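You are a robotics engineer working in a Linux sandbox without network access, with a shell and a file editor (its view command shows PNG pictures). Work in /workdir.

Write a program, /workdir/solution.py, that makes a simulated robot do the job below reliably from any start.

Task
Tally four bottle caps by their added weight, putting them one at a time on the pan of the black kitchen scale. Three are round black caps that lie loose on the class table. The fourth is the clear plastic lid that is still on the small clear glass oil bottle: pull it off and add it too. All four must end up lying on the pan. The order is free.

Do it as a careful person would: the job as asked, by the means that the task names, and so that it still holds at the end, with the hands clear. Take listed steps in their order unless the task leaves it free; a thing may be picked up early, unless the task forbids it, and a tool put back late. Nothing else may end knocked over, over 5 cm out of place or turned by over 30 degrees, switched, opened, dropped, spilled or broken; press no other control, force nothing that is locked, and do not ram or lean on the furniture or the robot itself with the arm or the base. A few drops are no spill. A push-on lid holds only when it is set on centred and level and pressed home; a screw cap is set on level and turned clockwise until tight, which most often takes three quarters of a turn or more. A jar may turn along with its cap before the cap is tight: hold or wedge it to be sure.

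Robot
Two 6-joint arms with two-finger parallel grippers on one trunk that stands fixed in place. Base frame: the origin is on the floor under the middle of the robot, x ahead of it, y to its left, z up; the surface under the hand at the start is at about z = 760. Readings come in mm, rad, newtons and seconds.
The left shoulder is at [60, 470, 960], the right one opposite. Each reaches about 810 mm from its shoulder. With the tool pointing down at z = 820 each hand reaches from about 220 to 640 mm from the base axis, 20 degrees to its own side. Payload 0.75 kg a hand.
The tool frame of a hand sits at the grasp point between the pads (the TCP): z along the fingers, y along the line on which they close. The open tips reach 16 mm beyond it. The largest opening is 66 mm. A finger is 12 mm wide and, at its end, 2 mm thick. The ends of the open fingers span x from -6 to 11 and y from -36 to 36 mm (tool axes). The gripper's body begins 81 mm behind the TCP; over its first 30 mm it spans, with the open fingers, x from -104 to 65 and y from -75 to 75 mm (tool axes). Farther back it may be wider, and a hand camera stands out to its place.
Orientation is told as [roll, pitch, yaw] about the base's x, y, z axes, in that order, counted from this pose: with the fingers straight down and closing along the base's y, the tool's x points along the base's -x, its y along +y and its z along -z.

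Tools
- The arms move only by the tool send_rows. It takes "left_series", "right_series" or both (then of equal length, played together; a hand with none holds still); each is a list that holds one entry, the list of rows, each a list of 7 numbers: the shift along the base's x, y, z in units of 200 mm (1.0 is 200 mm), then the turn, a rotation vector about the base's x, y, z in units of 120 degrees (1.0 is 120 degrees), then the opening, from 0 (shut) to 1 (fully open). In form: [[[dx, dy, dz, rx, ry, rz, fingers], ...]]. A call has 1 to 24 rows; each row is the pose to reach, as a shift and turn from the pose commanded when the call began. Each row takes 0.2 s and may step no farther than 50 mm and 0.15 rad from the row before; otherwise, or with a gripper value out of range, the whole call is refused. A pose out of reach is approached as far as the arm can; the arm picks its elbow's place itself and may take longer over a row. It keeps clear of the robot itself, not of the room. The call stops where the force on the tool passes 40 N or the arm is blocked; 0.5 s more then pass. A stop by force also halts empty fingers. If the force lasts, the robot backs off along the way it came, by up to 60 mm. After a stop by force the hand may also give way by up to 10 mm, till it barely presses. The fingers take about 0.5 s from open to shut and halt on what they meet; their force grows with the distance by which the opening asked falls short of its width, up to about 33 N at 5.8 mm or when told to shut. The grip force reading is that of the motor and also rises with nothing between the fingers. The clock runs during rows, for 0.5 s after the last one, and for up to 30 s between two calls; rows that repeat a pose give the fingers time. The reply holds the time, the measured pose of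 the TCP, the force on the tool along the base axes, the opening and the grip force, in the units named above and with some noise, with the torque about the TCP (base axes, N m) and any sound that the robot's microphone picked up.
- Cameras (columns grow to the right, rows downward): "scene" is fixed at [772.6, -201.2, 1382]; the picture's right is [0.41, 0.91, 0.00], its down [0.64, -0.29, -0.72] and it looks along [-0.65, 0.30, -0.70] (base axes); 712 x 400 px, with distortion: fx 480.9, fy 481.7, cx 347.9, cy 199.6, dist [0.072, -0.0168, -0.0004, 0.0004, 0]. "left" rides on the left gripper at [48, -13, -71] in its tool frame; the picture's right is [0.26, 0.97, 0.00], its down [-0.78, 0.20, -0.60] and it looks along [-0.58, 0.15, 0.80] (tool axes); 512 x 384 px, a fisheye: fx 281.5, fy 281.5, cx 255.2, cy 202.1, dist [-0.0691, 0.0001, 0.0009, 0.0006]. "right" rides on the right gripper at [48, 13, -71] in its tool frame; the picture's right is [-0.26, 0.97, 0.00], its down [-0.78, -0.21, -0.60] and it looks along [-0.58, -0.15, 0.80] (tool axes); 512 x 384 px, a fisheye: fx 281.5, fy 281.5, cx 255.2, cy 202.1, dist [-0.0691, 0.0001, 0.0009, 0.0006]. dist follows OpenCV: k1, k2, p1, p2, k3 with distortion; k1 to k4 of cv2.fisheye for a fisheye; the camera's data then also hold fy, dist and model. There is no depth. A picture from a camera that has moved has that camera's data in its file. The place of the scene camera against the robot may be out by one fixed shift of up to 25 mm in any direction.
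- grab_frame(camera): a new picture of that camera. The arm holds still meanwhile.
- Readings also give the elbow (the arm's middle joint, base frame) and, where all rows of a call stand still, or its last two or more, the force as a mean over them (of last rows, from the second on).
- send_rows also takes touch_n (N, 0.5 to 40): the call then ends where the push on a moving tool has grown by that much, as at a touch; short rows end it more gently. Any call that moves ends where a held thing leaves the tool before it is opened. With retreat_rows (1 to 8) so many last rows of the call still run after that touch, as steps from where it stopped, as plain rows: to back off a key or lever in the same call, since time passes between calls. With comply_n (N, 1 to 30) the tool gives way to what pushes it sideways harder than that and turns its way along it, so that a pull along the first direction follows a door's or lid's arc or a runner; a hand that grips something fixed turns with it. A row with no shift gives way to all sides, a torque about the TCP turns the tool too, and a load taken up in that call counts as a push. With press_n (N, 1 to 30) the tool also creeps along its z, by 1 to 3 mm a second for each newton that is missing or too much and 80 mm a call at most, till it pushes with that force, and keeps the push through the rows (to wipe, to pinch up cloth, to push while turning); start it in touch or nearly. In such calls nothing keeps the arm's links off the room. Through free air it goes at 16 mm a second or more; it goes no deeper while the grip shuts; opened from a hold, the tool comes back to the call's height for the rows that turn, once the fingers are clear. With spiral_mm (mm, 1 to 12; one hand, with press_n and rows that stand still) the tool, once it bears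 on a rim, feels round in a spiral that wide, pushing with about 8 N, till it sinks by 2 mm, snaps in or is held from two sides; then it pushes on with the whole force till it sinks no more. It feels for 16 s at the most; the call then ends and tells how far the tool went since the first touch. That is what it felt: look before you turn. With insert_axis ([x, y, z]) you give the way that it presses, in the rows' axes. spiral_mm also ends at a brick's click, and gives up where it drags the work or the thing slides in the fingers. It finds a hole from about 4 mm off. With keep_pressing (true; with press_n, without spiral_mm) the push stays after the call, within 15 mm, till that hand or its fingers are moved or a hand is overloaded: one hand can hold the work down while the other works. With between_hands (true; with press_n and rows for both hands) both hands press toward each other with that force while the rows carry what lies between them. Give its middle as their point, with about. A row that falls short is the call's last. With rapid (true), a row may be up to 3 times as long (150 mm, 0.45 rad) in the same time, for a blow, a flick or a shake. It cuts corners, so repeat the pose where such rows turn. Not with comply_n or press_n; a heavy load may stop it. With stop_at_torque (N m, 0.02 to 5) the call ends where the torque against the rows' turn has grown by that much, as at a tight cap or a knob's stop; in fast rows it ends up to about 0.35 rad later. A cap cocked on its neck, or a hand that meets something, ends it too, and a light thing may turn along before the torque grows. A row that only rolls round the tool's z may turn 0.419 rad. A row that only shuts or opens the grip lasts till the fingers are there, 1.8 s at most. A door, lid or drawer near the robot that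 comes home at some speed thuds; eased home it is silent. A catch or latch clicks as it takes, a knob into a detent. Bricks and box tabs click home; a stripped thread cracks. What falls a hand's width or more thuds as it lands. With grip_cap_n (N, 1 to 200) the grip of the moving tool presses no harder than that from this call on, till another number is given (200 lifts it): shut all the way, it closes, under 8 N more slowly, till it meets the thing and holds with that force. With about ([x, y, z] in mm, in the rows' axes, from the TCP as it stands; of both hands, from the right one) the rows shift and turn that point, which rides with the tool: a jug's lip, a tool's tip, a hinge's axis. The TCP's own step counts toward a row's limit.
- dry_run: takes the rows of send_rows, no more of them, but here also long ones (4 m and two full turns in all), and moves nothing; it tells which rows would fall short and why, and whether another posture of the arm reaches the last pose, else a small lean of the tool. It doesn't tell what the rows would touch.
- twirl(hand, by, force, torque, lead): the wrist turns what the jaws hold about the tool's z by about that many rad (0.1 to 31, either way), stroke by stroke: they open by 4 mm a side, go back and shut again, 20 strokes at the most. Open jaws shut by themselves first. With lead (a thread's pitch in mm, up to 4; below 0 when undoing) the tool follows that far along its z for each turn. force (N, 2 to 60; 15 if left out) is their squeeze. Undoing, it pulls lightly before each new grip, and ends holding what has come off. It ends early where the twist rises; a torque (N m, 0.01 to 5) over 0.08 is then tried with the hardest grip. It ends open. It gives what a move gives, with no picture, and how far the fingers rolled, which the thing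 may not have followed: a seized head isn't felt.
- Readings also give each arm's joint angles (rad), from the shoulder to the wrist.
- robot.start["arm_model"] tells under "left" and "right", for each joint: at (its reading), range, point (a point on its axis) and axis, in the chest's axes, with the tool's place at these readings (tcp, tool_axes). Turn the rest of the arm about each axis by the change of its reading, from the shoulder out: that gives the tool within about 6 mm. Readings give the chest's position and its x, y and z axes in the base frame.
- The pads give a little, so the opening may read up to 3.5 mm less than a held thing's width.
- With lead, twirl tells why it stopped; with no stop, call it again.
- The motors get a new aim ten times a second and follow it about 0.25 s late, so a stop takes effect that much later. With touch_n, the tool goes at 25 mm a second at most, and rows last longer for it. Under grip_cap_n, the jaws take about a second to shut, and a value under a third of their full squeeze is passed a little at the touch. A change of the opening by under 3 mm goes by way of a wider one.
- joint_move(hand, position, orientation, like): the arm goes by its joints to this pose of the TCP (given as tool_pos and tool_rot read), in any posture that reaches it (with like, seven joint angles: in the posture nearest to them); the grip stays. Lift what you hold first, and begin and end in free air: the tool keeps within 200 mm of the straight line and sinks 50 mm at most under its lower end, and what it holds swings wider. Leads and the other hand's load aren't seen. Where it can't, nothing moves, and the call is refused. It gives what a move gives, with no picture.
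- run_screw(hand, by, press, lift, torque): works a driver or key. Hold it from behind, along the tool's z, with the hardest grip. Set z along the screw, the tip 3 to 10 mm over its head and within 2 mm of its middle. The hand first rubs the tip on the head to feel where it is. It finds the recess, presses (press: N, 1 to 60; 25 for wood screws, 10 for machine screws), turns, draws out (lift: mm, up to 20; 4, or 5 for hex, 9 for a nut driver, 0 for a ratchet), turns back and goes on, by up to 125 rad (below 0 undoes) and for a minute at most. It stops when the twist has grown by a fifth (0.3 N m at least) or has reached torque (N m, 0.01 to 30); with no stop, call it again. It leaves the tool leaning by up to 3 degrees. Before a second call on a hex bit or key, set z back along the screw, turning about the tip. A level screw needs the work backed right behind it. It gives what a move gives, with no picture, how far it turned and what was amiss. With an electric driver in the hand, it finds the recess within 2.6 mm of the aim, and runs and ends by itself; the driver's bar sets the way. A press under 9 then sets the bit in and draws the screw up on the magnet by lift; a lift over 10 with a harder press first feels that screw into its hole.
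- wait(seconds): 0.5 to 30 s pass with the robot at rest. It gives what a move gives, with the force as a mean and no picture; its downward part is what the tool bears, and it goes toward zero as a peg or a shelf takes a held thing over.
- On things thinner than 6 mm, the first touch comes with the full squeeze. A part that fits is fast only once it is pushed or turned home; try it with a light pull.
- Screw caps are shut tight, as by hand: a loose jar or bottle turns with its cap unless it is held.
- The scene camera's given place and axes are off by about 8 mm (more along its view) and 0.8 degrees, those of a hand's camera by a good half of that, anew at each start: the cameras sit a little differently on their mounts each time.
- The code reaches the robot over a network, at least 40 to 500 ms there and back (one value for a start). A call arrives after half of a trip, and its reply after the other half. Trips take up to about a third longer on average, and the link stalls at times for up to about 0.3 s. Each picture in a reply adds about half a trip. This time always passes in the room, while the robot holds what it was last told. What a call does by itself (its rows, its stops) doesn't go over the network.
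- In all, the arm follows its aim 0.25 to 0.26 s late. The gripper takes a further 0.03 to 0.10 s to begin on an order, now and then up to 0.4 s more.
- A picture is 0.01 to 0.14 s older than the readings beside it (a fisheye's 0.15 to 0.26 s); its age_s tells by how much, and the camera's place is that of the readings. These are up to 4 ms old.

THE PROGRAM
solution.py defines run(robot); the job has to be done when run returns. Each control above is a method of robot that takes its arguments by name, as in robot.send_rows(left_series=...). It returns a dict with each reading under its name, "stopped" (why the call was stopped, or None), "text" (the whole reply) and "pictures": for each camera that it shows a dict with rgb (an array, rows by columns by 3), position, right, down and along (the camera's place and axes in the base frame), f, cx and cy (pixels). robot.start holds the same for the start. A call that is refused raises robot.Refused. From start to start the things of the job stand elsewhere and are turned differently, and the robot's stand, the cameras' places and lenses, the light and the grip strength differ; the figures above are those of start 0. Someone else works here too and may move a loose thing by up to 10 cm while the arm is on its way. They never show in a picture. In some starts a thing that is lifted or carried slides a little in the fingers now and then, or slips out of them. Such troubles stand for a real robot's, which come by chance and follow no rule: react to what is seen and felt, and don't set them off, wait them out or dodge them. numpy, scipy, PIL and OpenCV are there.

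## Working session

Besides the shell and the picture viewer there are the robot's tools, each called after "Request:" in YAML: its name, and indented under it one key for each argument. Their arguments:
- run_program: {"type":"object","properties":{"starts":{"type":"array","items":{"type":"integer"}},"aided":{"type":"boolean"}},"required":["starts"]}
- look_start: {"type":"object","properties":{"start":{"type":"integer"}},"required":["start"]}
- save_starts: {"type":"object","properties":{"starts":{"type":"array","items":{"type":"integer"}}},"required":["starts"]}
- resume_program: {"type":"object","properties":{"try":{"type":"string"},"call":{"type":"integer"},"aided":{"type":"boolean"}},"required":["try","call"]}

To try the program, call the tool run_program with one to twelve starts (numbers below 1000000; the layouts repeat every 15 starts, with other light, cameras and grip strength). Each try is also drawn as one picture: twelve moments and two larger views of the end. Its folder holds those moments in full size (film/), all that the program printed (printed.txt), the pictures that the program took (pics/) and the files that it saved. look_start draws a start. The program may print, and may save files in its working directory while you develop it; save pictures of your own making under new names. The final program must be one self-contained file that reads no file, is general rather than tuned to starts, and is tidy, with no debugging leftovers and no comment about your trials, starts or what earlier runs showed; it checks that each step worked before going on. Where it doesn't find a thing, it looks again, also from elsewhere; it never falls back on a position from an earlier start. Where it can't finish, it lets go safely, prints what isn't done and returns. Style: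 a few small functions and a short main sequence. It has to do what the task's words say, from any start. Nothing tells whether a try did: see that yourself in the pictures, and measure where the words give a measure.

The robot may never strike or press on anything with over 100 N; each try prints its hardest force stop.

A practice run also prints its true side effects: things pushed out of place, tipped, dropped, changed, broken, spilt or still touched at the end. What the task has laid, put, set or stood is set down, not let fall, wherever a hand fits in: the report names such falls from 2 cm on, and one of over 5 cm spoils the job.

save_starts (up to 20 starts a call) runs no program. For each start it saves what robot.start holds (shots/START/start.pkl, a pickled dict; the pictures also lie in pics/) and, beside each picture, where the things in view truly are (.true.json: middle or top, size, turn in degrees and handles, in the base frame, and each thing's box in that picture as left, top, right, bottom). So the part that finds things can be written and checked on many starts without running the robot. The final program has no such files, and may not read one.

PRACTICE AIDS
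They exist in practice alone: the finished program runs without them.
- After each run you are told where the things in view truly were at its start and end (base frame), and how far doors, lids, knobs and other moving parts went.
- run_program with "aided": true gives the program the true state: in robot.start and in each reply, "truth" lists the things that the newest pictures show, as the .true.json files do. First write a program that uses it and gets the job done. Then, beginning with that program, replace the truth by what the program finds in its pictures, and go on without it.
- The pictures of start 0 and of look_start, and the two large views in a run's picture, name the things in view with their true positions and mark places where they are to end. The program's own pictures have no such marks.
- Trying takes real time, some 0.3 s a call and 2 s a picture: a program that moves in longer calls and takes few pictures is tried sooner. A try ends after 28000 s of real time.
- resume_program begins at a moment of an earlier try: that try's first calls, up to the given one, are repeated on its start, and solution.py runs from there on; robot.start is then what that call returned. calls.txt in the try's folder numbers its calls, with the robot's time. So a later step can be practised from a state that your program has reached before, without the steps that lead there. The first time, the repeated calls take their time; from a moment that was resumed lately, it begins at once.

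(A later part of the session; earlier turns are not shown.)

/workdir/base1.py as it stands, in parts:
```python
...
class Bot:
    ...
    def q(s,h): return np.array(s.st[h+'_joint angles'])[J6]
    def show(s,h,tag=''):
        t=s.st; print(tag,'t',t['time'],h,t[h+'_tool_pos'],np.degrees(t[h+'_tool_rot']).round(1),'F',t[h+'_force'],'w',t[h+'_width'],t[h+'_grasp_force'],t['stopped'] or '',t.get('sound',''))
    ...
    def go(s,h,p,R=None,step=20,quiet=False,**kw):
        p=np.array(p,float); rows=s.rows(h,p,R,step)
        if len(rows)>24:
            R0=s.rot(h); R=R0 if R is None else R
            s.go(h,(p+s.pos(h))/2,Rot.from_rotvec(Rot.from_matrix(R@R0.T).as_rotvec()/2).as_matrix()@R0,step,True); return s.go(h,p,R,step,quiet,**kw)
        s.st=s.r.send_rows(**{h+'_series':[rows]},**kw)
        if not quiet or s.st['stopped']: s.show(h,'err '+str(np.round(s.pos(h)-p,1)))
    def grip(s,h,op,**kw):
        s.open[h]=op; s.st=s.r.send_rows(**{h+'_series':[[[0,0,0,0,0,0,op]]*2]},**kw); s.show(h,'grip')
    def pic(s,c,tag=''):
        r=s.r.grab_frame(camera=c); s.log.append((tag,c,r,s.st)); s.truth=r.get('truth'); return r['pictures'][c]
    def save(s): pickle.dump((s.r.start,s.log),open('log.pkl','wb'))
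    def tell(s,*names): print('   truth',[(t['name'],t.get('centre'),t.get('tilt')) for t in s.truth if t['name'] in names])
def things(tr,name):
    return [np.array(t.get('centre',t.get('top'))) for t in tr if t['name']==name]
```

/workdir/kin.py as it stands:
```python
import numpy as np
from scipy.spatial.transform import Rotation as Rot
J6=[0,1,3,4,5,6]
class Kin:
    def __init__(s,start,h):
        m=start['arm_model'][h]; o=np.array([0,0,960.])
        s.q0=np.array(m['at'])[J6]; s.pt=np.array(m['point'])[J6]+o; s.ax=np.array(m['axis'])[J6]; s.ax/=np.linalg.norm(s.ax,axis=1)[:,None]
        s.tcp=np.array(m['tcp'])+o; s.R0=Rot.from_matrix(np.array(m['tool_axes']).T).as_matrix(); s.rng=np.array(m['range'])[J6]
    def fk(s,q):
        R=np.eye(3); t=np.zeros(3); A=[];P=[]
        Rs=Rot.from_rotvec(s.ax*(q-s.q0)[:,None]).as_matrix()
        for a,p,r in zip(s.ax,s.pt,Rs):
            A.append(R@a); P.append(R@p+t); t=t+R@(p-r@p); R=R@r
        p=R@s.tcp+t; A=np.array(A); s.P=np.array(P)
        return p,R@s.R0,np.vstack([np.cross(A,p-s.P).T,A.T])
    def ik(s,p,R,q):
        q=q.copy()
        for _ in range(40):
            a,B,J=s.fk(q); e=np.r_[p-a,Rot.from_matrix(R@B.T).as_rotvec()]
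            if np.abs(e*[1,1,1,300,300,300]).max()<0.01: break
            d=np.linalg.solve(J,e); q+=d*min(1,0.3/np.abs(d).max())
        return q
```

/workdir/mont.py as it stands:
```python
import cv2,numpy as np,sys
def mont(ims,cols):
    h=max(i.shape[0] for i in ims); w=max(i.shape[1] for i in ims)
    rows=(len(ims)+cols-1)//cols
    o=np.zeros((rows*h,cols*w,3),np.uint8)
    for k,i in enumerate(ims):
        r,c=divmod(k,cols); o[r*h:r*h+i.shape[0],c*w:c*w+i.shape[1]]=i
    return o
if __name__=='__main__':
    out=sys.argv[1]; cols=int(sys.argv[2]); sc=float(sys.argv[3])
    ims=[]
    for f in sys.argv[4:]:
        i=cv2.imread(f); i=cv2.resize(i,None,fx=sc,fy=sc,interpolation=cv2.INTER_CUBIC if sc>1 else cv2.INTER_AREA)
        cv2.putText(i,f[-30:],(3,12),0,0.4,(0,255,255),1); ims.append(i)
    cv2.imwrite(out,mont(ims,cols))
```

View /workdir/runs/005_start4/film.png

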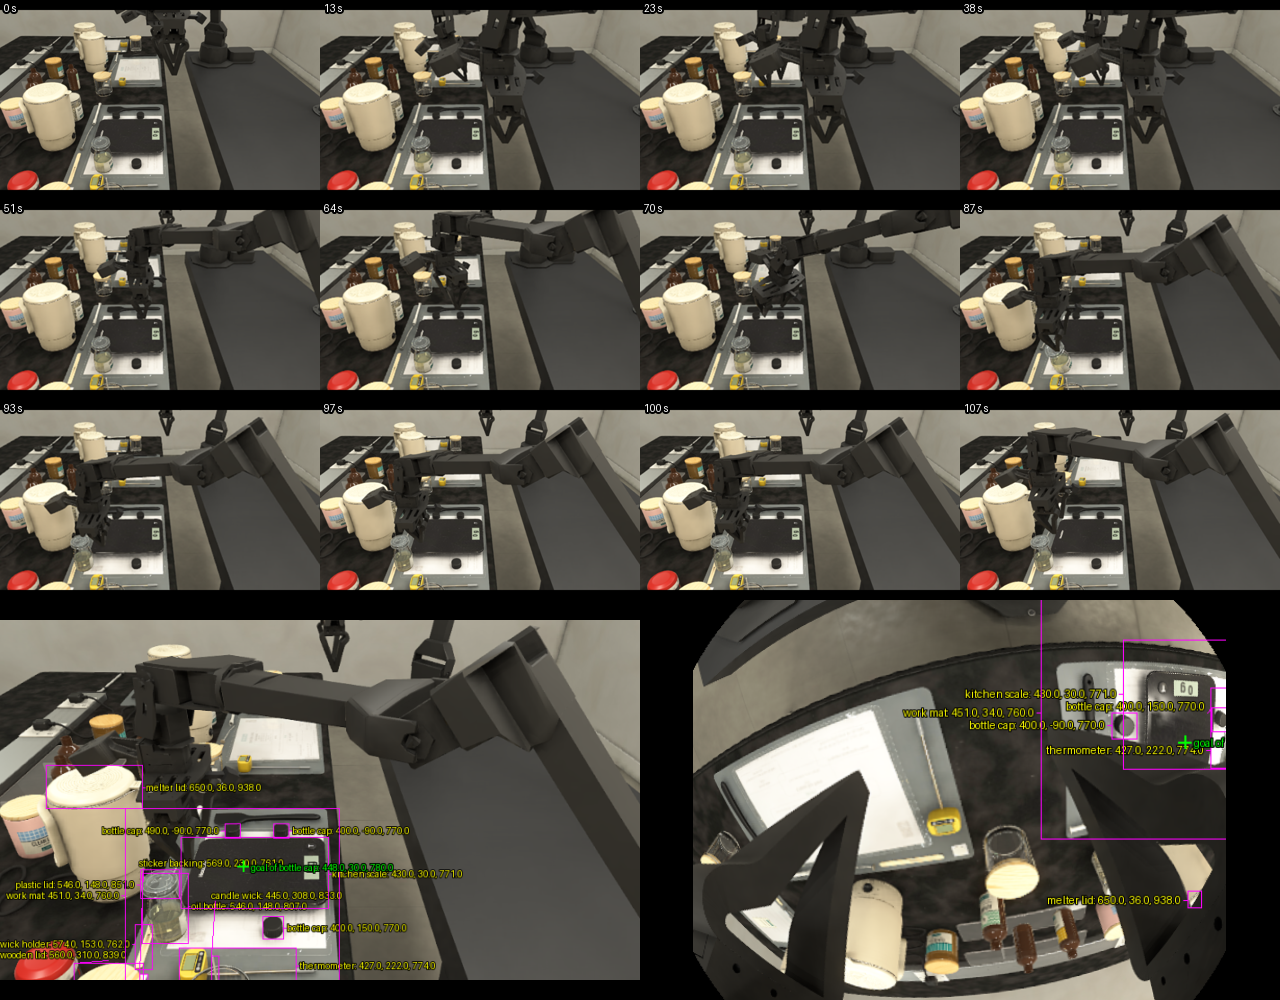

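```bash
cd /workdir
ls runs/005_start4/film runs/005_start6/film | head -20; python3 -c "
import cv2,glob
from mont import mont
a=sorted(glob.glob('runs/005_start4/film/*png')); print(cv2.imread(a[0]).shape)
ims=[cv2.imread(a[2])[0:240,230:470],cv2.imread(a[5])[20:260,160:400],cv2.imread('shots/6/pics/000_scene.png')[0:240,170:410],cv2.imread('shots/0/pics/000_scene.png')[0:240,150:390],cv2.imread('shots/1/pics/000_scene.png')[40:280,110:350],cv2.imread('shots/3/pics/000_scene.png')[0:240,190:430]]
cv2.imwrite('v/a.png',mont([cv2.resize((255*(i/255.)**.6).astype('uint8'),None,fx=2,fy=2,interpolation=cv2.INTER_CUBIC) for i in ims],3))"
```

```text
runs/005_start4/film:
00_0s.png
01_13s.png
02_23s.png
03_38s.png
04_51s.png
05_64s.png
06_70s.png
07_87s.png
08_93s.png
09_97s.png
10_100s.png
11_107s.png

runs/005_start6/film:
00_0s.png
01_5s.png
02_23s.png
03_30s.png
04_38s.png
(400, 640, 3)
```

View /workdir/v/a.png

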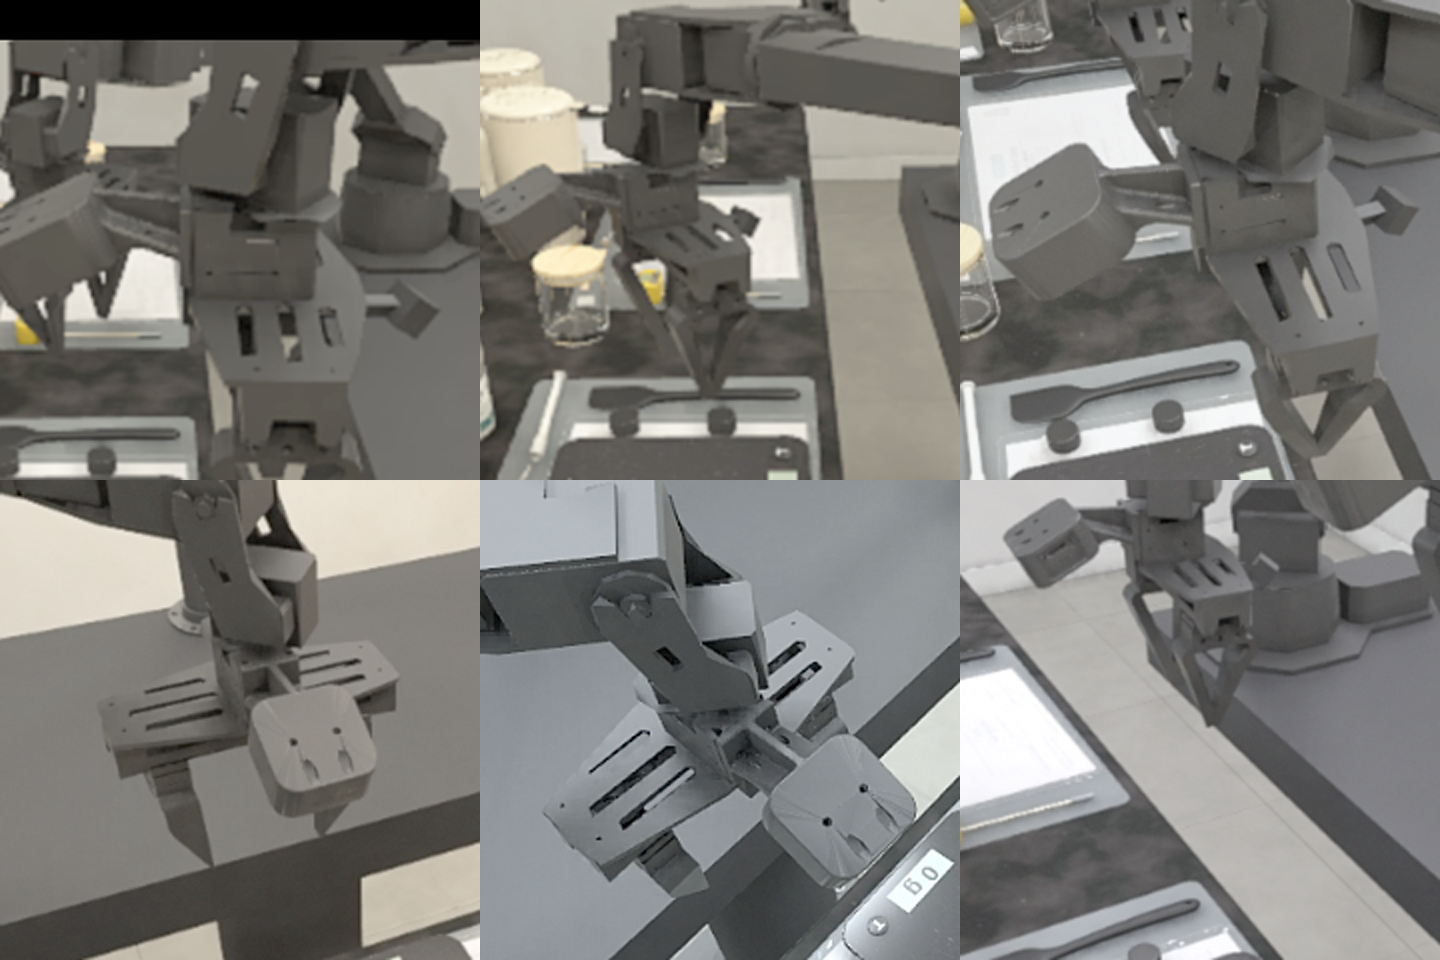

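```bash
cd /workdir; cat > col.py <<'E'
import pickle,itertools; from kin import *; from scipy.spatial import cKDTree
DOWN=np.diag([-1.,1.,-1.])
def box(x,y,z,s=9):
    g=np.stack(np.meshgrid(*[np.linspace(a,b,max(2,int(abs(b-a)/s)+1)) for a,b in(x,y,z)]),-1).reshape(-1,3)
    return g[((g==g.min(0))|(g==g.max(0))).any(1)]
def hand(sg,w=66):
    P=[box((-22,22),(-75,75),(-105,-81)),box((-35,35),(-35,35),(-105,-81)),box((-105,-55),(-24,24),(-145,-92)),box((-55,-30),(-10,10),(-135,-115)),box((35,65),(-13*sg-9,-13*sg+9),(-90,-68)),box((-32,32),(-35,35),(-235,-105),14)]
    for z in np.linspace(16,-81,13):
        k=min(1,(16-z)/78)
        for s in(-1,1): P.append(box((-6-25*k,6+25*k),(s*w/2,s*(w/2+3+32*k)),(z,z)))
    return np.vstack(P)
def aim(az,pitch,flip=0): return Rot.from_euler('zyz',[180*flip,pitch-90,az],degrees=True).as_matrix()@DOWN
def env(X,P):
    X=X-[P[0],P[1],0]; d=[X[:,2]-762]
    for cx,cy,r,top in[(202,6,62,946),(140,13,12,946),(-3,278,36,839),(-3,278,6,894),(112,280,37,847),(199,-126,35,847),(45,192,28,787)]:
        d.append(np.hypot(np.maximum(np.hypot(X[:,0]-cx,X[:,1]-cy)-r,0),np.maximum(X[:,2]-top,0)))
    d.append(np.linalg.norm(np.maximum(np.abs(X-[-18,0,771])-[110,85,9],0),axis=1))
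    return np.min(d)
st=pickle.load(open('shots/0/start.pkl','rb')); K={h:Kin(st,h) for h in('left','right')}
def wr(h,p,R):
    w=p-200*R[:,2]; d=np.linalg.norm(w-K[h].pt[1])
    if d>603: return d,np.zeros(6)
    return d,K[h].ik(p,R,K[h].q0)
if __name__=='__main__':
  HL,HR=hand(1),hand(-1)
  for P,b in[((448,30),(42,125)),((398,-20),(42,125)),((398,-70),(65,125))]:
    B=np.add(P,b); nr=np.degrees(np.arctan2(B[1]+470,B[0]-60)); nl=np.degrees(np.arctan2(B[1]-470,B[0]-60)); print('B',B,round(nr),round(nl))
    for pr in(30,35,40,45):
        o=[]
        for dz in(-20,-10,0,10,20,30):
            R=aim(nr+dz,pr); p=np.r_[B,806]-4*R[:,2]; d,q=wr('right',p,R); o.append('%3d: w%3d q5 %.2f e%2d'%(dz,d,abs(q[4]),env(HR@R.T+p,P)))
        print('  ',pr,' | '.join(o))
  P=(398,-20); B=np.add(P,(42,125))
  for azr,pr in((56,36),(76,36)):
    R=aim(azr,pr); T=cKDTree(HR@R.T+np.r_[B,806]-4*R[:,2]); print('holder',azr,pr)
    for fl in(0,1):
      for pl in(70,60,50):
        o=[]
        for az in(-20,-45,-70,-95,-120,-145):
            R=aim(az,pl,fl); p=np.r_[B,851]-8*R[:,2]; X=HL@R.T+p; d,q=wr('left',p,R)
            o.append('%4d: c%2d e%2d q %.1f %.2f %.1f'%(az,T.query(X[HL[:,2]<-30])[0].min(),env(X,P),*q[3:]))
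        print('  ',fl,pl,' |'.join(o))
E
python3 col.py
```

```text
B [490 155] 55 -36
   30 -20: w597 q5 0.50 e 5 | -10: w587 q5 0.28 e 5 |   0: w584 q5 0.17 e 5 |  10: w587 q5 0.28 e 5 |  20: w597 q5 0.50 e 5 |  30: w614 q5 0.00 e 5
   35 -20: w605 q5 0.00 e12 | -10: w595 q5 0.42 e14 |   0: w592 q5 0.34 e14 |  10: w595 q5 0.42 e14 |  20: w605 q5 0.00 e14 |  30: w620 q5 0.00 e14
   40 -20: w614 q5 0.00 e13 | -10: w605 q5 0.00 e18 |   0: w602 q5 0.56 e21 |  10: w605 q5 0.00 e22 |  20: w614 q5 0.00 e22 |  30: w628 q5 0.00 e20
   45 -20: w625 q5 0.00 e14 | -10: w617 q5 0.00 e17 |   0: w614 q5 0.00 e21 |  10: w617 q5 0.00 e24 |  20: w625 q5 0.00 e27 |  30: w637 q5 0.00 e21
B [440 105] 57 -44
   30 -20: w529 q5 0.40 e 5 | -10: w518 q5 0.23 e 5 |   0: w515 q5 0.14 e 5 |  10: w518 q5 0.23 e 5 |  20: w529 q5 0.40 e 5 |  30: w545 q5 0.59 e 5
   35 -20: w536 q5 0.38 e13 | -10: w526 q5 0.19 e14 |   0: w523 q5 0.01 e14 |  10: w526 q5 0.19 e14 |  20: w536 q5 0.38 e14 |  30: w552 q5 0.58 e14
   40 -20: w545 q5 0.42 e13 | -10: w536 q5 0.25 e19 |   0: w533 q5 0.16 e21 |  10: w536 q5 0.25 e22 |  20: w545 q5 0.42 e22 |  30: w559 q5 0.61 e18
   45 -20: w555 q5 0.50 e14 | -10: w547 q5 0.37 e18 |   0: w545 q5 0.31 e22 |  10: w547 q5 0.37 e24 |  20: w555 q5 0.50 e27 |  30: w568 q5 0.68 e20
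B [463  55] 52 -46
   30 -20: w502 q5 0.42 e 5 | -10: w491 q5 0.29 e 5 |   0: w487 q5 0.22 e 5 |  10: w491 q5 0.29 e 5 |  20: w502 q5 0.42 e 5 |  30: w519 q5 0.59 e 2
   35 -20: w509 q5 0.37 e 9 | -10: w499 q5 0.20 e10 |   0: w496 q5 0.08 e14 |  10: w499 q5 0.20 e14 |  20: w509 q5 0.37 e14 |  30: w525 q5 0.56 e 2
   40 -20: w518 q5 0.37 e 9 | -10: w509 q5 0.19 e11 |   0: w506 q5 0.07 e14 |  10: w509 q5 0.19 e19 |  20: w518 q5 0.37 e18 |  30: w532 q5 0.56 e 2
   45 -20: w528 q5 0.43 e 9 | -10: w520 q5 0.28 e11 |   0: w517 q5 0.22 e15 |  10: w520 q5 0.28 e18 |  20: w528 q5 0.43 e18 |  30: w541 q5 0.60 e 4
holder 56 36
   0 70  -20: c 0 e54 q -0.2 0.77 0.6 | -45: c 1 e56 q 0.0 0.70 -0.0 | -70: c 1 e62 q 0.2 0.78 -0.7 | -95: c 1 e64 q 0.4 0.96 -1.2 |-120: c 4 e61 q 0.4 1.18 -1.6 |-145: c 2 e52 q 0.3 1.42 -2.0
   0 60  -20: c 1 e54 q -0.5 0.55 0.9 | -45: c 1 e57 q 0.0 0.42 -0.1 | -70: c 4 e50 q 0.5 0.58 -0.9 | -95: c16 e51 q 0.6 0.87 -1.4 |-120: c19 e53 q 0.6 1.19 -1.8 |-145: c16 e52 q 0.5 1.52 -2.0
   0 50  -20: c 1 e52 q -1.0 0.41 1.4 | -45: c 2 e53 q 0.1 0.13 -0.1 | -70: c12 e38 q 1.0 0.45 -1.4 | -95: c28 e38 q 0.9 0.84 -1.7 |-120: c35 e39 q 0.8 1.23 -1.9 |-145: c30 e47 q 0.6 1.63 -2.1
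   1 70  -20: c 0 e54 q -0.2 0.77 3.8 | -45: c 1 e49 q 0.0 0.70 3.1 | -70: c 1 e25 q 0.2 0.78 2.5 | -95: c 2 e34 q 0.4 0.96 1.9 |-120: c 2 e61 q 0.4 1.18 1.5 |-145: c 1 e52 q 0.3 1.42 1.2
   1 60  -20: c 1 e54 q -0.5 0.55 4.0 | -45: c 1 e46 q 0.0 0.42 3.1 | -70: c 4 e 7 q 0.5 0.57 2.2 | -95: c 3 e28 q 0.6 0.87 1.7 |-120: c 2 e38 q 0.6 1.19 1.4 |-145: c 3 e46 q 0.5 1.52 1.1
   1 50  -20: c 1 e52 q -1.0 0.41 4.5 | -45: c 2 e26 q 0.1 0.13 3.0 | -70: c12 e 0 q 1.0 0.45 1.7 | -95: c17 e13 q 0.9 0.84 1.4 |-120: c15 e13 q 0.8 1.23 1.2 |-145: c 8 e28 q 0.6 1.63 1.1
holder 76 36
   0 70  -20: c 1 e54 q -0.2 0.77 0.6 | -45: c 1 e56 q 0.0 0.70 -0.0 | -70: c 2 e62 q 0.2 0.78 -0.7 | -95: c 1 e64 q 0.4 0.96 -1.2 |-120: c 3 e61 q 0.4 1.18 -1.6 |-145: c 1 e52 q 0.3 1.42 -2.0
   0 60  -20: c 1 e54 q -0.5 0.55 0.9 | -45: c 2 e57 q 0.0 0.42 -0.1 | -70: c14 e50 q 0.5 0.58 -0.9 | -95: c18 e51 q 0.6 0.87 -1.4 |-120: c17 e53 q 0.6 1.19 -1.8 |-145: c11 e52 q 0.5 1.52 -2.0
   0 50  -20: c 2 e52 q -1.0 0.41 1.4 | -45: c 6 e53 q 0.1 0.13 -0.1 | -70: c26 e38 q 1.0 0.45 -1.4 | -95: c34 e38 q 0.9 0.84 -1.7 |-120: c32 e39 q 0.8 1.23 -1.9 |-145: c22 e47 q 0.6 1.63 -2.1
   1 70  -20: c 1 e54 q -0.2 0.77 3.8 | -45: c 1 e49 q 0.0 0.70 3.1 | -70: c 3 e25 q 0.2 0.78 2.5 | -95: c 2 e34 q 0.4 0.96 1.9 |-120: c 2 e61 q 0.4 1.18 1.5 |-145: c 1 e52 q 0.3 1.42 1.2
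   1 60  -20: c 1 e54 q -0.5 0.55 4.0 | -45: c 2 e46 q 0.0 0.42 3.1 | -70: c 3 e 7 q 0.5 0.57 2.2 | -95: c 2 e28 q 0.6 0.87 1.7 |-120: c 4 e38 q 0.6 1.19 1.4 |-145: c 3 e46 q 0.5 1.52 1.1
   1 50  -20: c 2 e52 q -1.0 0.41 4.5 | -45: c 6 e26 q 0.1 0.13 3.0 | -70: c17 e 0 q 1.0 0.45 1.7 | -95: c16 e13 q 0.9 0.84 1.4 |-120: c10 e13 q 0.8 1.23 1.2 |-145: c 4 e28 q 0.6 1.63 1.1
```

```bash
cd /workdir
cat > e4.py <<'E'
def aim(az,pitch): return Rot.from_euler('yz',[pitch-90,az],degrees=True).as_matrix()@DOWN
def extra(b): print('   ',[l for l in b.st['text'].split('\n') if not l.startswith(('left_','right_','chest','time','left joints','right joints'))])
def run(robot):
    b=Bot(robot)
    P=things(b.truth,'kitchen scale pan')[0]; L=things(b.truth,'plastic lid')[0]
    def look(c): b.pic(c); b.tell('plastic lid','oil bottle')
    try:
        far=np.hypot(L[0]-60,L[1]+470); az=np.degrees(np.arctan2(L[1]+470,L[0]-60))+(20 if far<735 else 10)
        RL=aim(-110,50); RR=aim(az,35); G=np.r_[L[:2],806]-4*RR[:,2]; T=L-8*RL[:,2]
        b.go('left',T-RL[:,2]*110+(0,0,30),RL); look('left')
        b.go('right',G-RR[:,2]*120+(0,0,30),RR); look('right')
        for d in(70,35,0): b.go('right',G-RR[:,2]*d,RR,step=10); look('right')
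        b.grip('right',0); look('right')
        for d in(80,40,0): b.go('left',T-RL[:,2]*d,RL,step=10); extra(b); look('left')
        b.grip('left',0); look('left'); b.pic('scene')
        for i in range(6):
            b.st=robot.send_rows(left_series=[[[0,0,k*2/200,0,0,0,0] for k in(1,2,3,4)]]); b.show('left'); b.show('right'); extra(b); look('right')
        look('left')
        b.go('left',T-RL[:,2]*50+(0,0,10),RL); 
        b.grip('right',1); look('right'); b.go('right',G-RR[:,2]*90,RR,step=10); look('right'); b.go('right',[300,-250,980],aim(30,80))
        D=P+(-25,-30,12)-8*RL[:,2]
        b.go('left',np.r_[D[:2],895],RL); look('left'); b.go('left',D,RL,step=10); look('left'); b.grip('left',1); extra(b); b.go('left',D+(0,0,70)); look('left'); b.pic('right')
        b.go('left',P+(-60,60,170),aim(-30,85)); look('left')
    finally: b.save()
E
cat kin.py base1.py e4.py > solution.py
```

```text
(no output)
```

Request:
run_program:
  starts: [6,4]
  aided: true

```text
start 6: the program ran to its end; ended at 71 s after 51 calls; force stops 0; side effects: none; picture: runs/006_start6/film.png
truly, at the start (base frame, mm): bottle cap middle [350.0, 100.0, 770.0], turned -90.0 degrees; kitchen scale pan top [398.0, -20.0, 780.0], turned -90.0 degrees; bottle cap middle [350.0, -140.0, 770.0], turned -90.0 degrees; bottle cap middle [440.0, -140.0, 770.0], turned -90.0 degrees; oil bottle middle [440.0, 105.0, 807.0], turned -90.0 degrees; plastic lid middle [440.0, 105.0, 851.0], turned -90.0 degrees; kitchen scale tare button middle [294.0, -75.0, 781.0], slid to -0.0 (shut 0.0, open 2.0); spatula middle [378.0, -187.0, 765.0], turned -1.0 degrees; candle wick middle [395.0, 258.0, 833.0], turned -90.0 degrees; kitchen scale middle [380.0, -20.0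, 771.0], turned -90.0 degrees; probe cap middle [303.0, 171.0, 765.0], turned -89.0 degrees; laminated menu middle [382.0, -10.0, 761.0], turned -91.0 degrees; wicked jar middle [395.0, 258.0, 800.0], turned -90.0 degrees; work mat middle [400.0, -15.0, 760.0], turned -90.0 degrees; wooden lid middle [510.0, 260.0, 839.0], turned -90.0 degrees; melter lid middle [600.0, -14.0, 938.0], turned 174.0 degrees
truly, at the end (base frame, mm): bottle cap middle [350.0, 100.0, 770.0], turned -90.0 degrees; kitchen scale pan top [398.0, -20.0, 780.0], turned -90.0 degrees; bottle cap middle [350.0, -140.0, 770.0], turned -90.0 degrees; bottle cap middle [440.0, -140.0, 770.0], turned -90.0 degrees; oil bottle middle [433.0, 106.0, 807.0], turned -88.0 degrees; plastic lid middle [372.0, -57.0, 785.0], turned -84.0 degrees; kitchen scale middle [380.0, -20.0, 771.0], turned -90.0 degrees; laminated menu middle [382.0, -10.0, 761.0], turned -91.0 degrees; kitchen scale tare button middle [294.0, -75.0, 781.0], slid to -0.0 (shut 0.0, open 2.0); work mat middle [400.0, -15.0, 760.0], turned -90.0 degrees; probe cap middle [303.0, 171.0, 765.0], turned -89.0 degrees; spatula middle [378.0, -187.0, 765.0], turned -1.0 degrees; thermometer middle [377.0, 172.0, 774.0], turned -89.0 degrees; candle wick middle [395.0, 258.0, 833.0], turned -90.0 degrees; candle wick middle [519.0, -26.0, 765.0], turned -3.0 degrees; melter lid middle [600.0, -14.0, 938.0], turned 174.0 degrees
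truly, parts that move: kitchen scale tare button slides from 0 (shut) to 2 (open) mm: -0 at the start, -0 to -0 on the way, -0 at the end; dial turns from 0 (shut) to 355 (open) degrees: 0 at the start, 0 to 0 on the way, 0 at the end; unit button slides from 0 (shut) to 1 (open) mm: -0 at the start, -0 to -0 on the way, -0 at the end; power button slides from 0 (shut) to 1 (open) mm: -0 at the start, -0 to -0 on the way, -0 at the end; melter heat switch turns from 0 (shut) to 14 (open) degrees: -0 at the start, -0 to -0 on the way, -0 at the end
]
 t 39.0 left [438.2, 111.2, 875.8] [  -1.5  -39.3 -109.3] F [-3.6, 0.8, -8.5] w 45.5 30.1  
 t 39.0 right [440.8, 101.8, 810.4] [ -0.1 -55.5  76.6] F [1.2, 0.6, 0.7] w 46.7 30.4  
    ['heard: pop']
   truth [('oil bottle', [433.0, 106.0, 808.0], 0), ('plastic lid', [438.0, 102.0, 868.0], 1)]
 t 40.7 left [438.4, 110.3, 884.4] [  -1.6  -39.6 -109.1] F [-3.2, 0.9, -8.7] w 45.5 29.4  
 t 40.7 right [440.6, 101.7, 810.0] [ -0.2 -55.4  76.7] F [0.9, 0.2, -0.7] w 46.7 30.3  
    []
   truth [('oil bottle', [433.0, 106.0, 808.0], 0), ('plastic lid', [438.0, 101.0, 877.0], 1)]
 t 42.4 left [439.6, 110.0, 893.0] [  -1.6  -39.6 -109.1] F [-3.3, 1.4, -9.4] w 46.3 0.6  
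 t 42.4 right [440.4, 101.7, 809.7] [ -0.1 -55.4  76.7] F [0.0, -0.5, -0.5] w 46.7 29.8  
    []
   truth [('oil bottle', [433.0, 106.0, 808.0], 0), ('plastic lid', [439.0, 101.0, 886.0], 1)]
   truth [('oil bottle', [433.0, 106.0, 808.0], 0), ('plastic lid', [439.0, 101.0, 886.0], 1)]
err [ 3.7 -0.9 10.5] t 44.5 left [456.5, 139.1, 915.9] [   1.5  -40.3 -111.2] F [11.8, -5.2, 1.1] w 45.4 30.1  
grip t 46.0 right [440.2, 101.5, 809.2] [ -0.1 -55.3  76.7] F [-3.9, -4.1, 0.7] w 65.6 0.2  
   truth [('oil bottle', [433.0, 106.0, 807.0], 0), ('plastic lid', [456.0, 130.0, 908.0], 2)]
err [ 0.9  2.3 -2.6] t 49.3 right [423.0, 32.4, 857.3] [  0.6 -55.   75.9] F [8.0, 7.5, -5.2] w 65.6 0.2  
   truth [('oil bottle', [433.0, 106.0, 807.0], 0), ('plastic lid', [456.0, 130.0, 908.0], 2)]
err [ 0.3  1.5 16.1] t 54.2 right [300.3, -248.5, 996.1] [ -0.9 -10.7  30.8] F [0.3, 1.7, 1.0] w 65.6 0.1  
err [-1.2  2.3 -1.2] t 57.7 left [373.6, -42.9, 893.8] [   0.2  -39.4 -110. ] F [-6.2, 7.5, -2.2] w 45.4 29.6  
   truth [('oil bottle', [433.0, 106.0, 807.0], 0), ('plastic lid', [372.0, -53.0, 887.0], 1)]
err [-1.7  0.6 -0.1] t 61.3 left [373.1, -44.6, 798.0] [  -0.2  -39.8 -109.9] F [-7.8, 8.3, 0.9] w 45.2 29.3  
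   truth [('oil bottle', [433.0, 106.0, 807.0], 0), ('plastic lid', [372.0, -56.0, 791.0], 2)]
grip t 62.8 left [373.2, -44.9, 798.6] [ 1.000e-01 -4.000e+01 -1.103e+02] F [-6.3, 6.0, 1.7] w 65.9 0.0  
    []
err [ 0.9 -0.5 -5.8] t 64.9 left [375.7, -45.7, 862.3] [  -0.3  -39.7 -109.7] F [0.4, -0.2, -2.9] w 65.9 0.1  
   truth [('oil bottle', [433.0, 106.0, 807.0], 0), ('plastic lid', [372.0, -57.0, 785.0], 0)]
err [ 2.9 -1.5  9. ] t 70.6 left [340.9, 38.5, 959.0] [  2.3  -4.7 -31.4] F [4.4, -6.0, 2.6] w 65.9 0.1  
   truth [('oil bottle', [433.0, 106.0, 807.0], 0), ('plastic lid', [372.0, -57.0, 785.0], 0)]

start 4: the program ran to its end; ended at 94 s after 51 calls; force stops 0; side effects: none; picture: runs/006_start4/film.png
truly, at the start (base frame, mm): bottle cap middle [400.0, 150.0, 770.0], turned -90.0 degrees; kitchen scale pan top [448.0, 30.0, 780.0], turned -90.0 degrees; bottle cap middle [400.0, -90.0, 770.0], turned -90.0 degrees; bottle cap middle [490.0, -90.0, 770.0], turned -90.0 degrees; oil bottle middle [490.0, 155.0, 807.0], turned -90.0 degrees; kitchen scale tare button middle [344.0, -25.0, 781.0], slid to -0.0 (shut 0.0, open 2.0); spatula middle [428.0, -137.0, 765.0], turned -1.0 degrees; plastic lid middle [490.0, 155.0, 851.0], turned -90.0 degrees; kitchen scale middle [430.0, 30.0, 771.0], turned -90.0 degrees; laminated menu middle [432.0, 40.0, 761.0], turned -91.0 degrees; work mat middle [451.0, 34.0, 760.0], turned -90.0 degrees; candle wick middle [445.0, 308.0, 833.0], turned -90.0 degrees; wooden lid middle [568.0, -283.0, 839.0], turned -90.0 degrees; probe cap middle [353.0, 220.0, 765.0], turned -89.0 degrees; probe cap middle [355.0, -358.0, 765.0], turned -92.0 degrees; wick tube middle [564.0, -111.0, 767.0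], turned 2.0 degrees
truly, at the end (base frame, mm): bottle cap middle [400.0, 149.0, 770.0], turned -90.0 degrees; kitchen scale pan top [448.0, 29.0, 780.0], turned -90.0 degrees; bottle cap middle [400.0, -90.0, 770.0], turned -90.0 degrees; bottle cap middle [490.0, -90.0, 770.0], turned -90.0 degrees; oil bottle middle [489.0, 156.0, 807.0], turned -91.0 degrees; plastic lid middle [418.0, 3.0, 785.0], turned -91.0 degrees; kitchen scale middle [430.0, 29.0, 771.0], turned -90.0 degrees; laminated menu middle [432.0, 40.0, 761.0], turned -91.0 degrees; work mat middle [451.0, 34.0, 760.0], turned -90.0 degrees; kitchen scale tare button middle [344.0, -25.0, 781.0], slid to -0.0 (shut 0.0, open 2.0); probe cap middle [354.0, 221.0, 764.0], turned -89.0 degrees; thermometer middle [428.0, 222.0, 774.0], turned -89.0 degrees; candle wick middle [445.0, 308.0, 833.0], turned -90.0 degrees; candle wick middle [569.0, 24.0, 765.0], turned -3.0 degrees; probe cap middle [355.0, -358.0, 765.0], turned -92.0 degrees; melter lid middle [650.0, 36.0, 938.0], turned 174.0 degrees
truly, parts that move: kitchen scale tare button slides from 0 (shut) to 2 (open) mm: -0 at the start, -0 to -0 on the way, -0 at the end; dial turns from 0 (shut) to 355 (open) degrees: 0 at the start, 0 to 0 on the way, 0 at the end; unit button slides from 0 (shut) to 1 (open) mm: -0 at the start, -0 to -0 on the way, -0 at the end; power button slides from 0 (shut) to 1 (open) mm: -0 at the start, -0 to -0 on the way, -0 at the end; melter heat switch turns from 0 (shut) to 14 (open) degrees: -0 at the start, -0 to -0 on the way, -0 at the end
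 lid', [487.0, 157.0, 857.0], 2)]
 t 51.6 left [489.3, 161.2, 873.0] [  -2.4  -40.  -108.3] F [-3.8, 0.9, -8.7] w 45.4 33.5  
 t 51.6 right [481.4, 153.6, 808.4] [  0.5 -55.5  65.7] F [-1.5, 0.6, 4.2] w 47.6 32.9  
    []
   truth [('oil bottle', [488.0, 157.0, 807.0], 0), ('plastic lid', [487.0, 157.0, 867.0], 2)]
 t 54.2 left [490.7, 160.5, 881.3] [  -2.2  -40.  -108.3] F [-1.1, -0.5, -8.2] w 45.4 33.1  
 t 54.2 right [481.5, 153.5, 808.4] [  0.5 -55.5  65.7] F [-1.5, 0.0, 4.2] w 47.6 32.8  
    []
   truth [('oil bottle', [488.0, 157.0, 807.0], 0), ('plastic lid', [489.0, 156.0, 876.0], 1)]
 t 57.0 left [490.3, 160.6, 888.6] [  -2.4  -40.  -108.2] F [-4.4, 0.3, -8.5] w 45.4 33.1  
 t 57.0 right [481.7, 153.4, 808.4] [  0.5 -55.5  65.6] F [-1.1, -0.2, 3.4] w 47.6 32.9  
    []
   truth [('oil bottle', [488.0, 157.0, 807.0], 0), ('plastic lid', [488.0, 156.0, 883.0], 2)]
   truth [('oil bottle', [488.0, 157.0, 807.0], 0), ('plastic lid', [489.0, 156.0, 883.0], 2)]
err [ 3.  -0.6 11.7] t 60.6 left [505.8, 189.4, 917.1] [   1.9  -40.2 -111.4] F [12.4, -4.2, -1.6] w 45.4 32.2  
grip t 62.3 right [483.7, 151.1, 806.7] [ -0.4 -55.1  66.1] F [6.3, 6.2, 1.7] w 65.8 0.1  
   truth [('oil bottle', [489.0, 157.0, 807.0], 0), ('plastic lid', [504.0, 185.0, 911.0], 2)]
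err [  0.8  -3.9 -16.6] t 66.6 right [458.8, 81.0, 843.3] [  1.  -53.4  64.4] F [6.9, 7.4, -8.2] w 65.8 0.0  
   truth [('oil bottle', [489.0, 156.0, 807.0], 0), ('plastic lid', [504.0, 185.0, 911.0], 2)]
err [ 0.5  5.  24.9] t 73.2 right [300.5, -245.0, 1004.9] [ -0.5 -11.6  30.4] F [1.6, 2.8, -1.1] w 65.8 0.1  
err [ 0.2  1.  -0.3] t 77.0 left [425.0, 5.8, 894.7] [   0.7  -39.1 -110.7] F [1.2, 0.6, -0.1] w 45.4 32.8  
   truth [('oil bottle', [489.0, 156.0, 807.0], 0), ('plastic lid', [423.0, 2.0, 888.0], 1)]
err [-2.9  0.8  4.1] t 81.5 left [421.9, 5.6, 802.2] [   0.5  -40.1 -110.3] F [-7.4, 4.9, 0.8] w 45.4 32.8  
   truth [('oil bottle', [489.0, 156.0, 807.0], 0), ('plastic lid', [420.0, 2.0, 796.0], 1)]
grip t 83.9 left [422.1, 5.7, 802.2] [   0.6  -40.  -110.4] F [-9.2, 6.8, 1.5] w 66.1 0.1  
    []
err [ 0.3  0.6 -6.9] t 86.3 left [425.1, 5.4, 861.2] [  -0.6  -39.9 -109.4] F [-12.2, 8.8, -4.2] w 66.1 0.1  
   truth [('oil bottle', [489.0, 156.0, 807.0], 0), ('plastic lid', [418.0, 3.0, 785.0], 0)]
err [ 1.6 -3.5  6.6] t 93.3 left [389.6, 86.5, 956.6] [  2.2  -4.2 -31.3] F [-3.6, 5.8, -2.9] w 66.1 0.0  
   truth [('oil bottle', [489.0, 156.0, 807.0], 0), ('plastic lid', [418.0, 3.0, 785.0], 0)]
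```

```bash
cd /workdir; grep -v '^    \[\]' runs/006_start6/printed.txt | sed -n 5,31p | cut -c1-150; grep -v -e '^    \[\]' -e truth runs/006_start4/printed.txt | sed -n 1,18p | cut -c1-150;  cd runs/006_start6/pics; F=($(ls *png | grep -v ^000)); python3 ../../../mont.py ../../../v/a.png 4 0.9 ${F[0]} ${F[1]} ${F[2]} ${F[3]} ${F[4]} ${F[6]} ${F[7]} ${F[8]} ${F[9]} ${F[19]} ${F[22]} ${F[24]}
```

```text
err [ 0.8 -0.5 -0.3] t 16.3 right [426.7, 45.5, 848.1] [ -0.5 -55.   77.2] F [-0.6, -1.4, 0.1] w 66.2 0.1  
   truth [('oil bottle', [440.0, 105.0, 807.0], 0), ('plastic lid', [440.0, 105.0, 851.0], 0)]
err [-1.3 -1.5 -3.4] t 18.6 right [431.3, 72.4, 825.0] [  0.  -54.6  76.3] F [-8.6, -9.0, 2.0] w 66.2 0.0  
   truth [('oil bottle', [440.0, 105.0, 807.0], 0), ('plastic lid', [440.0, 105.0, 851.0], 0)]
err [-0.3  0.1  0.6] t 20.9 right [438.9, 101.9, 808.9] [  0.  -55.2  76.7] F [-7.6, -7.2, 1.6] w 66.2 0.0  
   truth [('oil bottle', [440.0, 105.0, 807.0], 0), ('plastic lid', [440.0, 105.0, 851.0], 0)]
grip t 22.4 right [439.1, 101.9, 809.2] [ -0.1 -55.2  76.8] F [-6.9, -7.1, 1.7] w 46.3 30.2  
   truth [('oil bottle', [431.0, 106.0, 807.0], 0), ('plastic lid', [431.0, 106.0, 851.0], 0)]
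err [-1.3  1.6 -3. ] t 25.1 left [458.0, 159.8, 915.4] [  -0.2  -39.9 -110.1] F [0.0, -0.7, -2.1] w 65.9 0.0  
   truth [('oil bottle', [431.0, 106.0, 807.0], 0), ('plastic lid', [431.0, 106.0, 851.0], 0)]
err [-0.8 -0.2 -0.3] t 27.4 left [449.8, 133.8, 887.5] [-1.000e-01 -4.000e+01 -1.098e+02] F [-4.1, 2.1, -3.1] w 65.9 0.1  
   truth [('oil bottle', [432.0, 106.0, 807.0], 0), ('plastic lid', [431.0, 106.0, 851.0], 0)]
err [0.2 0.8 2.1] t 29.8 left [442.0, 110.6, 859.2] [   0.4  -40.  -110.3] F [-0.8, 1.7, 0.5] w 65.9 0.0  
   truth [('oil bottle', [433.0, 105.0, 807.0], 0), ('plastic lid', [433.0, 105.0, 851.0], 0)]
grip t 31.8 left [439.9, 109.2, 859.3] [   0.3  -39.9 -110.6] F [-4.3, 2.4, 1.3] w 45.5 30.0  
   truth [('oil bottle', [440.0, 100.0, 807.0], 0), ('plastic lid', [440.0, 100.0, 851.0], 0)]
 t 33.7 left [439.4, 109.6, 859.3] [   0.   -39.8 -110.4] F [-3.3, 1.3, -3.3] w 45.5 29.9  
 t 33.7 right [447.1, 96.8, 809.2] [  0.5 -55.3  75.3] F [-0.3, -4.3, -0.1] w 46.7 30.1  
   truth [('oil bottle', [439.0, 101.0, 807.0], 0), ('plastic lid', [439.0, 101.0, 851.0], 1)]
 t 35.4 left [437.6, 111.4, 859.3] [  -1.1  -39.4 -110. ] F [-6.6, 2.3, -9.8] w 45.5 29.6  
 t 35.4 right [444.8, 98.7, 809.5] [  1.6 -55.3  74.2] F [-0.2, -1.8, 1.4] w 46.7 30.0  
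   truth [('oil bottle', [437.0, 103.0, 807.0], 1), ('plastic lid', [438.0, 103.0, 851.0], 1)]
 t 37.3 left [436.7, 112.7, 860.1] [  -1.7  -39.  -109.9] F [-4.1, 2.3, -13.6] w 45.5 29.9  
 t 37.3 right [443.3, 100.4, 810.3] [  2.3 -55.5  73.5] F [1.7, -0.9, 0.2] w 46.7 29.9  
   truth [('oil bottle', [435.0, 105.0, 808.0], 1), ('plastic lid', [436.0, 104.0, 852.0], 2)]
 t 39.0 left [438.2, 111.2, 875.8] [  -1.5  -39.3 -109.3] F [-3.6, 0.8, -8.5] w 45.5 30.1  
 t 39.0 right [440.8, 101.8, 810.4] [ -0.1 -55.5  76.6] F [1.2, 0.6, 0.7] w 46.7 30.4  
err [-0.7  1.3 -3.1] t 8.3 left [515.2, 227.6, 968.3] [  -1.6  -40.8 -109. ] F [0.2, 1.4, -0.4] w 66.0 0.1  
err [-1.4 -2.4 -9.4] t 14.7 right [446.4, 60.2, 897.7] [  1.4 -54.4  65. ] F [-0.6, -1.4, -0.1] w 66.0 0.0  
err [-1.5 -1.5 -1.3] t 18.6 right [463.3, 98.4, 847.1] [  0.  -54.8  65.7] F [-0.8, 0.0, 1.2] w 66.0 0.0  
err [-0.2 -0.6 -1.1] t 21.8 right [476.5, 125.3, 827.3] [  0.4 -54.7  65. ] F [-7.9, -9.1, 3.4] w 66.0 0.0  
err [-2.1 -2.8  1.4] t 24.5 right [486.5, 149.2, 809.7] [ -0.4 -55.2  66. ] F [-0.8, -1.1, 3.9] w 66.0 0.0  
grip t 27.4 right [485.9, 149.8, 808.8] [ -0.1 -55.4  65.8] F [-16.7, -17.0, 7.1] w 47.6 33.3  
err [-1.1 -0.1 -0.6] t 30.9 left [508.2, 208.1, 917.8] [  -0.2  -40.  -110. ] F [6.5, -2.7, 0.4] w 66.0 0.0  
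err [-1.7  0.9 -0.5] t 34.2 left [498.9, 184.9, 887.3] [  -0.2  -39.9 -110. ] F [-2.4, 0.7, -0.8] w 66.0 0.1  
err [-1.   0.5 -0.7] t 37.4 left [490.8, 160.3, 856.4] [ 1.000e-01 -4.000e+01 -1.101e+02] F [-3.5, 0.9, 0.2] w 66.0 0.0  
grip t 40.3 left [491.9, 160.1, 856.9] [   0.3  -40.1 -110. ] F [-8.3, 2.2, -0.7] w 45.4 33.2  
 t 43.7 left [490.5, 161.4, 856.9] [  -0.5  -39.9 -109.6] F [-11.4, 3.8, -6.2] w 45.4 32.8  
 t 43.7 right [481.7, 153.2, 808.6] [  0.6 -55.5  65.5] F [-1.3, 0.5, 4.3] w 47.6 32.6  
 t 46.4 left [489.5, 161.6, 859.8] [  -1.7  -39.9 -108.8] F [-1.7, -0.3, -6.4] w 45.4 33.0  
 t 46.4 right [481.2, 153.7, 808.4] [  0.6 -55.5  65.6] F [-1.4, 0.3, 3.8] w 47.6 33.2  
    ['heard: pop']
 t 48.9 left [489.2, 161.4, 863.2] [  -2.4  -39.9 -108. ] F [-2.9, 0.6, -9.9] w 45.4 33.2  
 t 48.9 right [481.3, 153.7, 808.4] [  0.5 -55.5  65.7] F [-1.3, -0.1, 3.2] w 47.6 33.3  
 t 51.6 left [489.3, 161.2, 873.0] [  -2.4  -40.  -108.3] F [-3.8, 0.9, -8.7] w 45.4 33.5  
```

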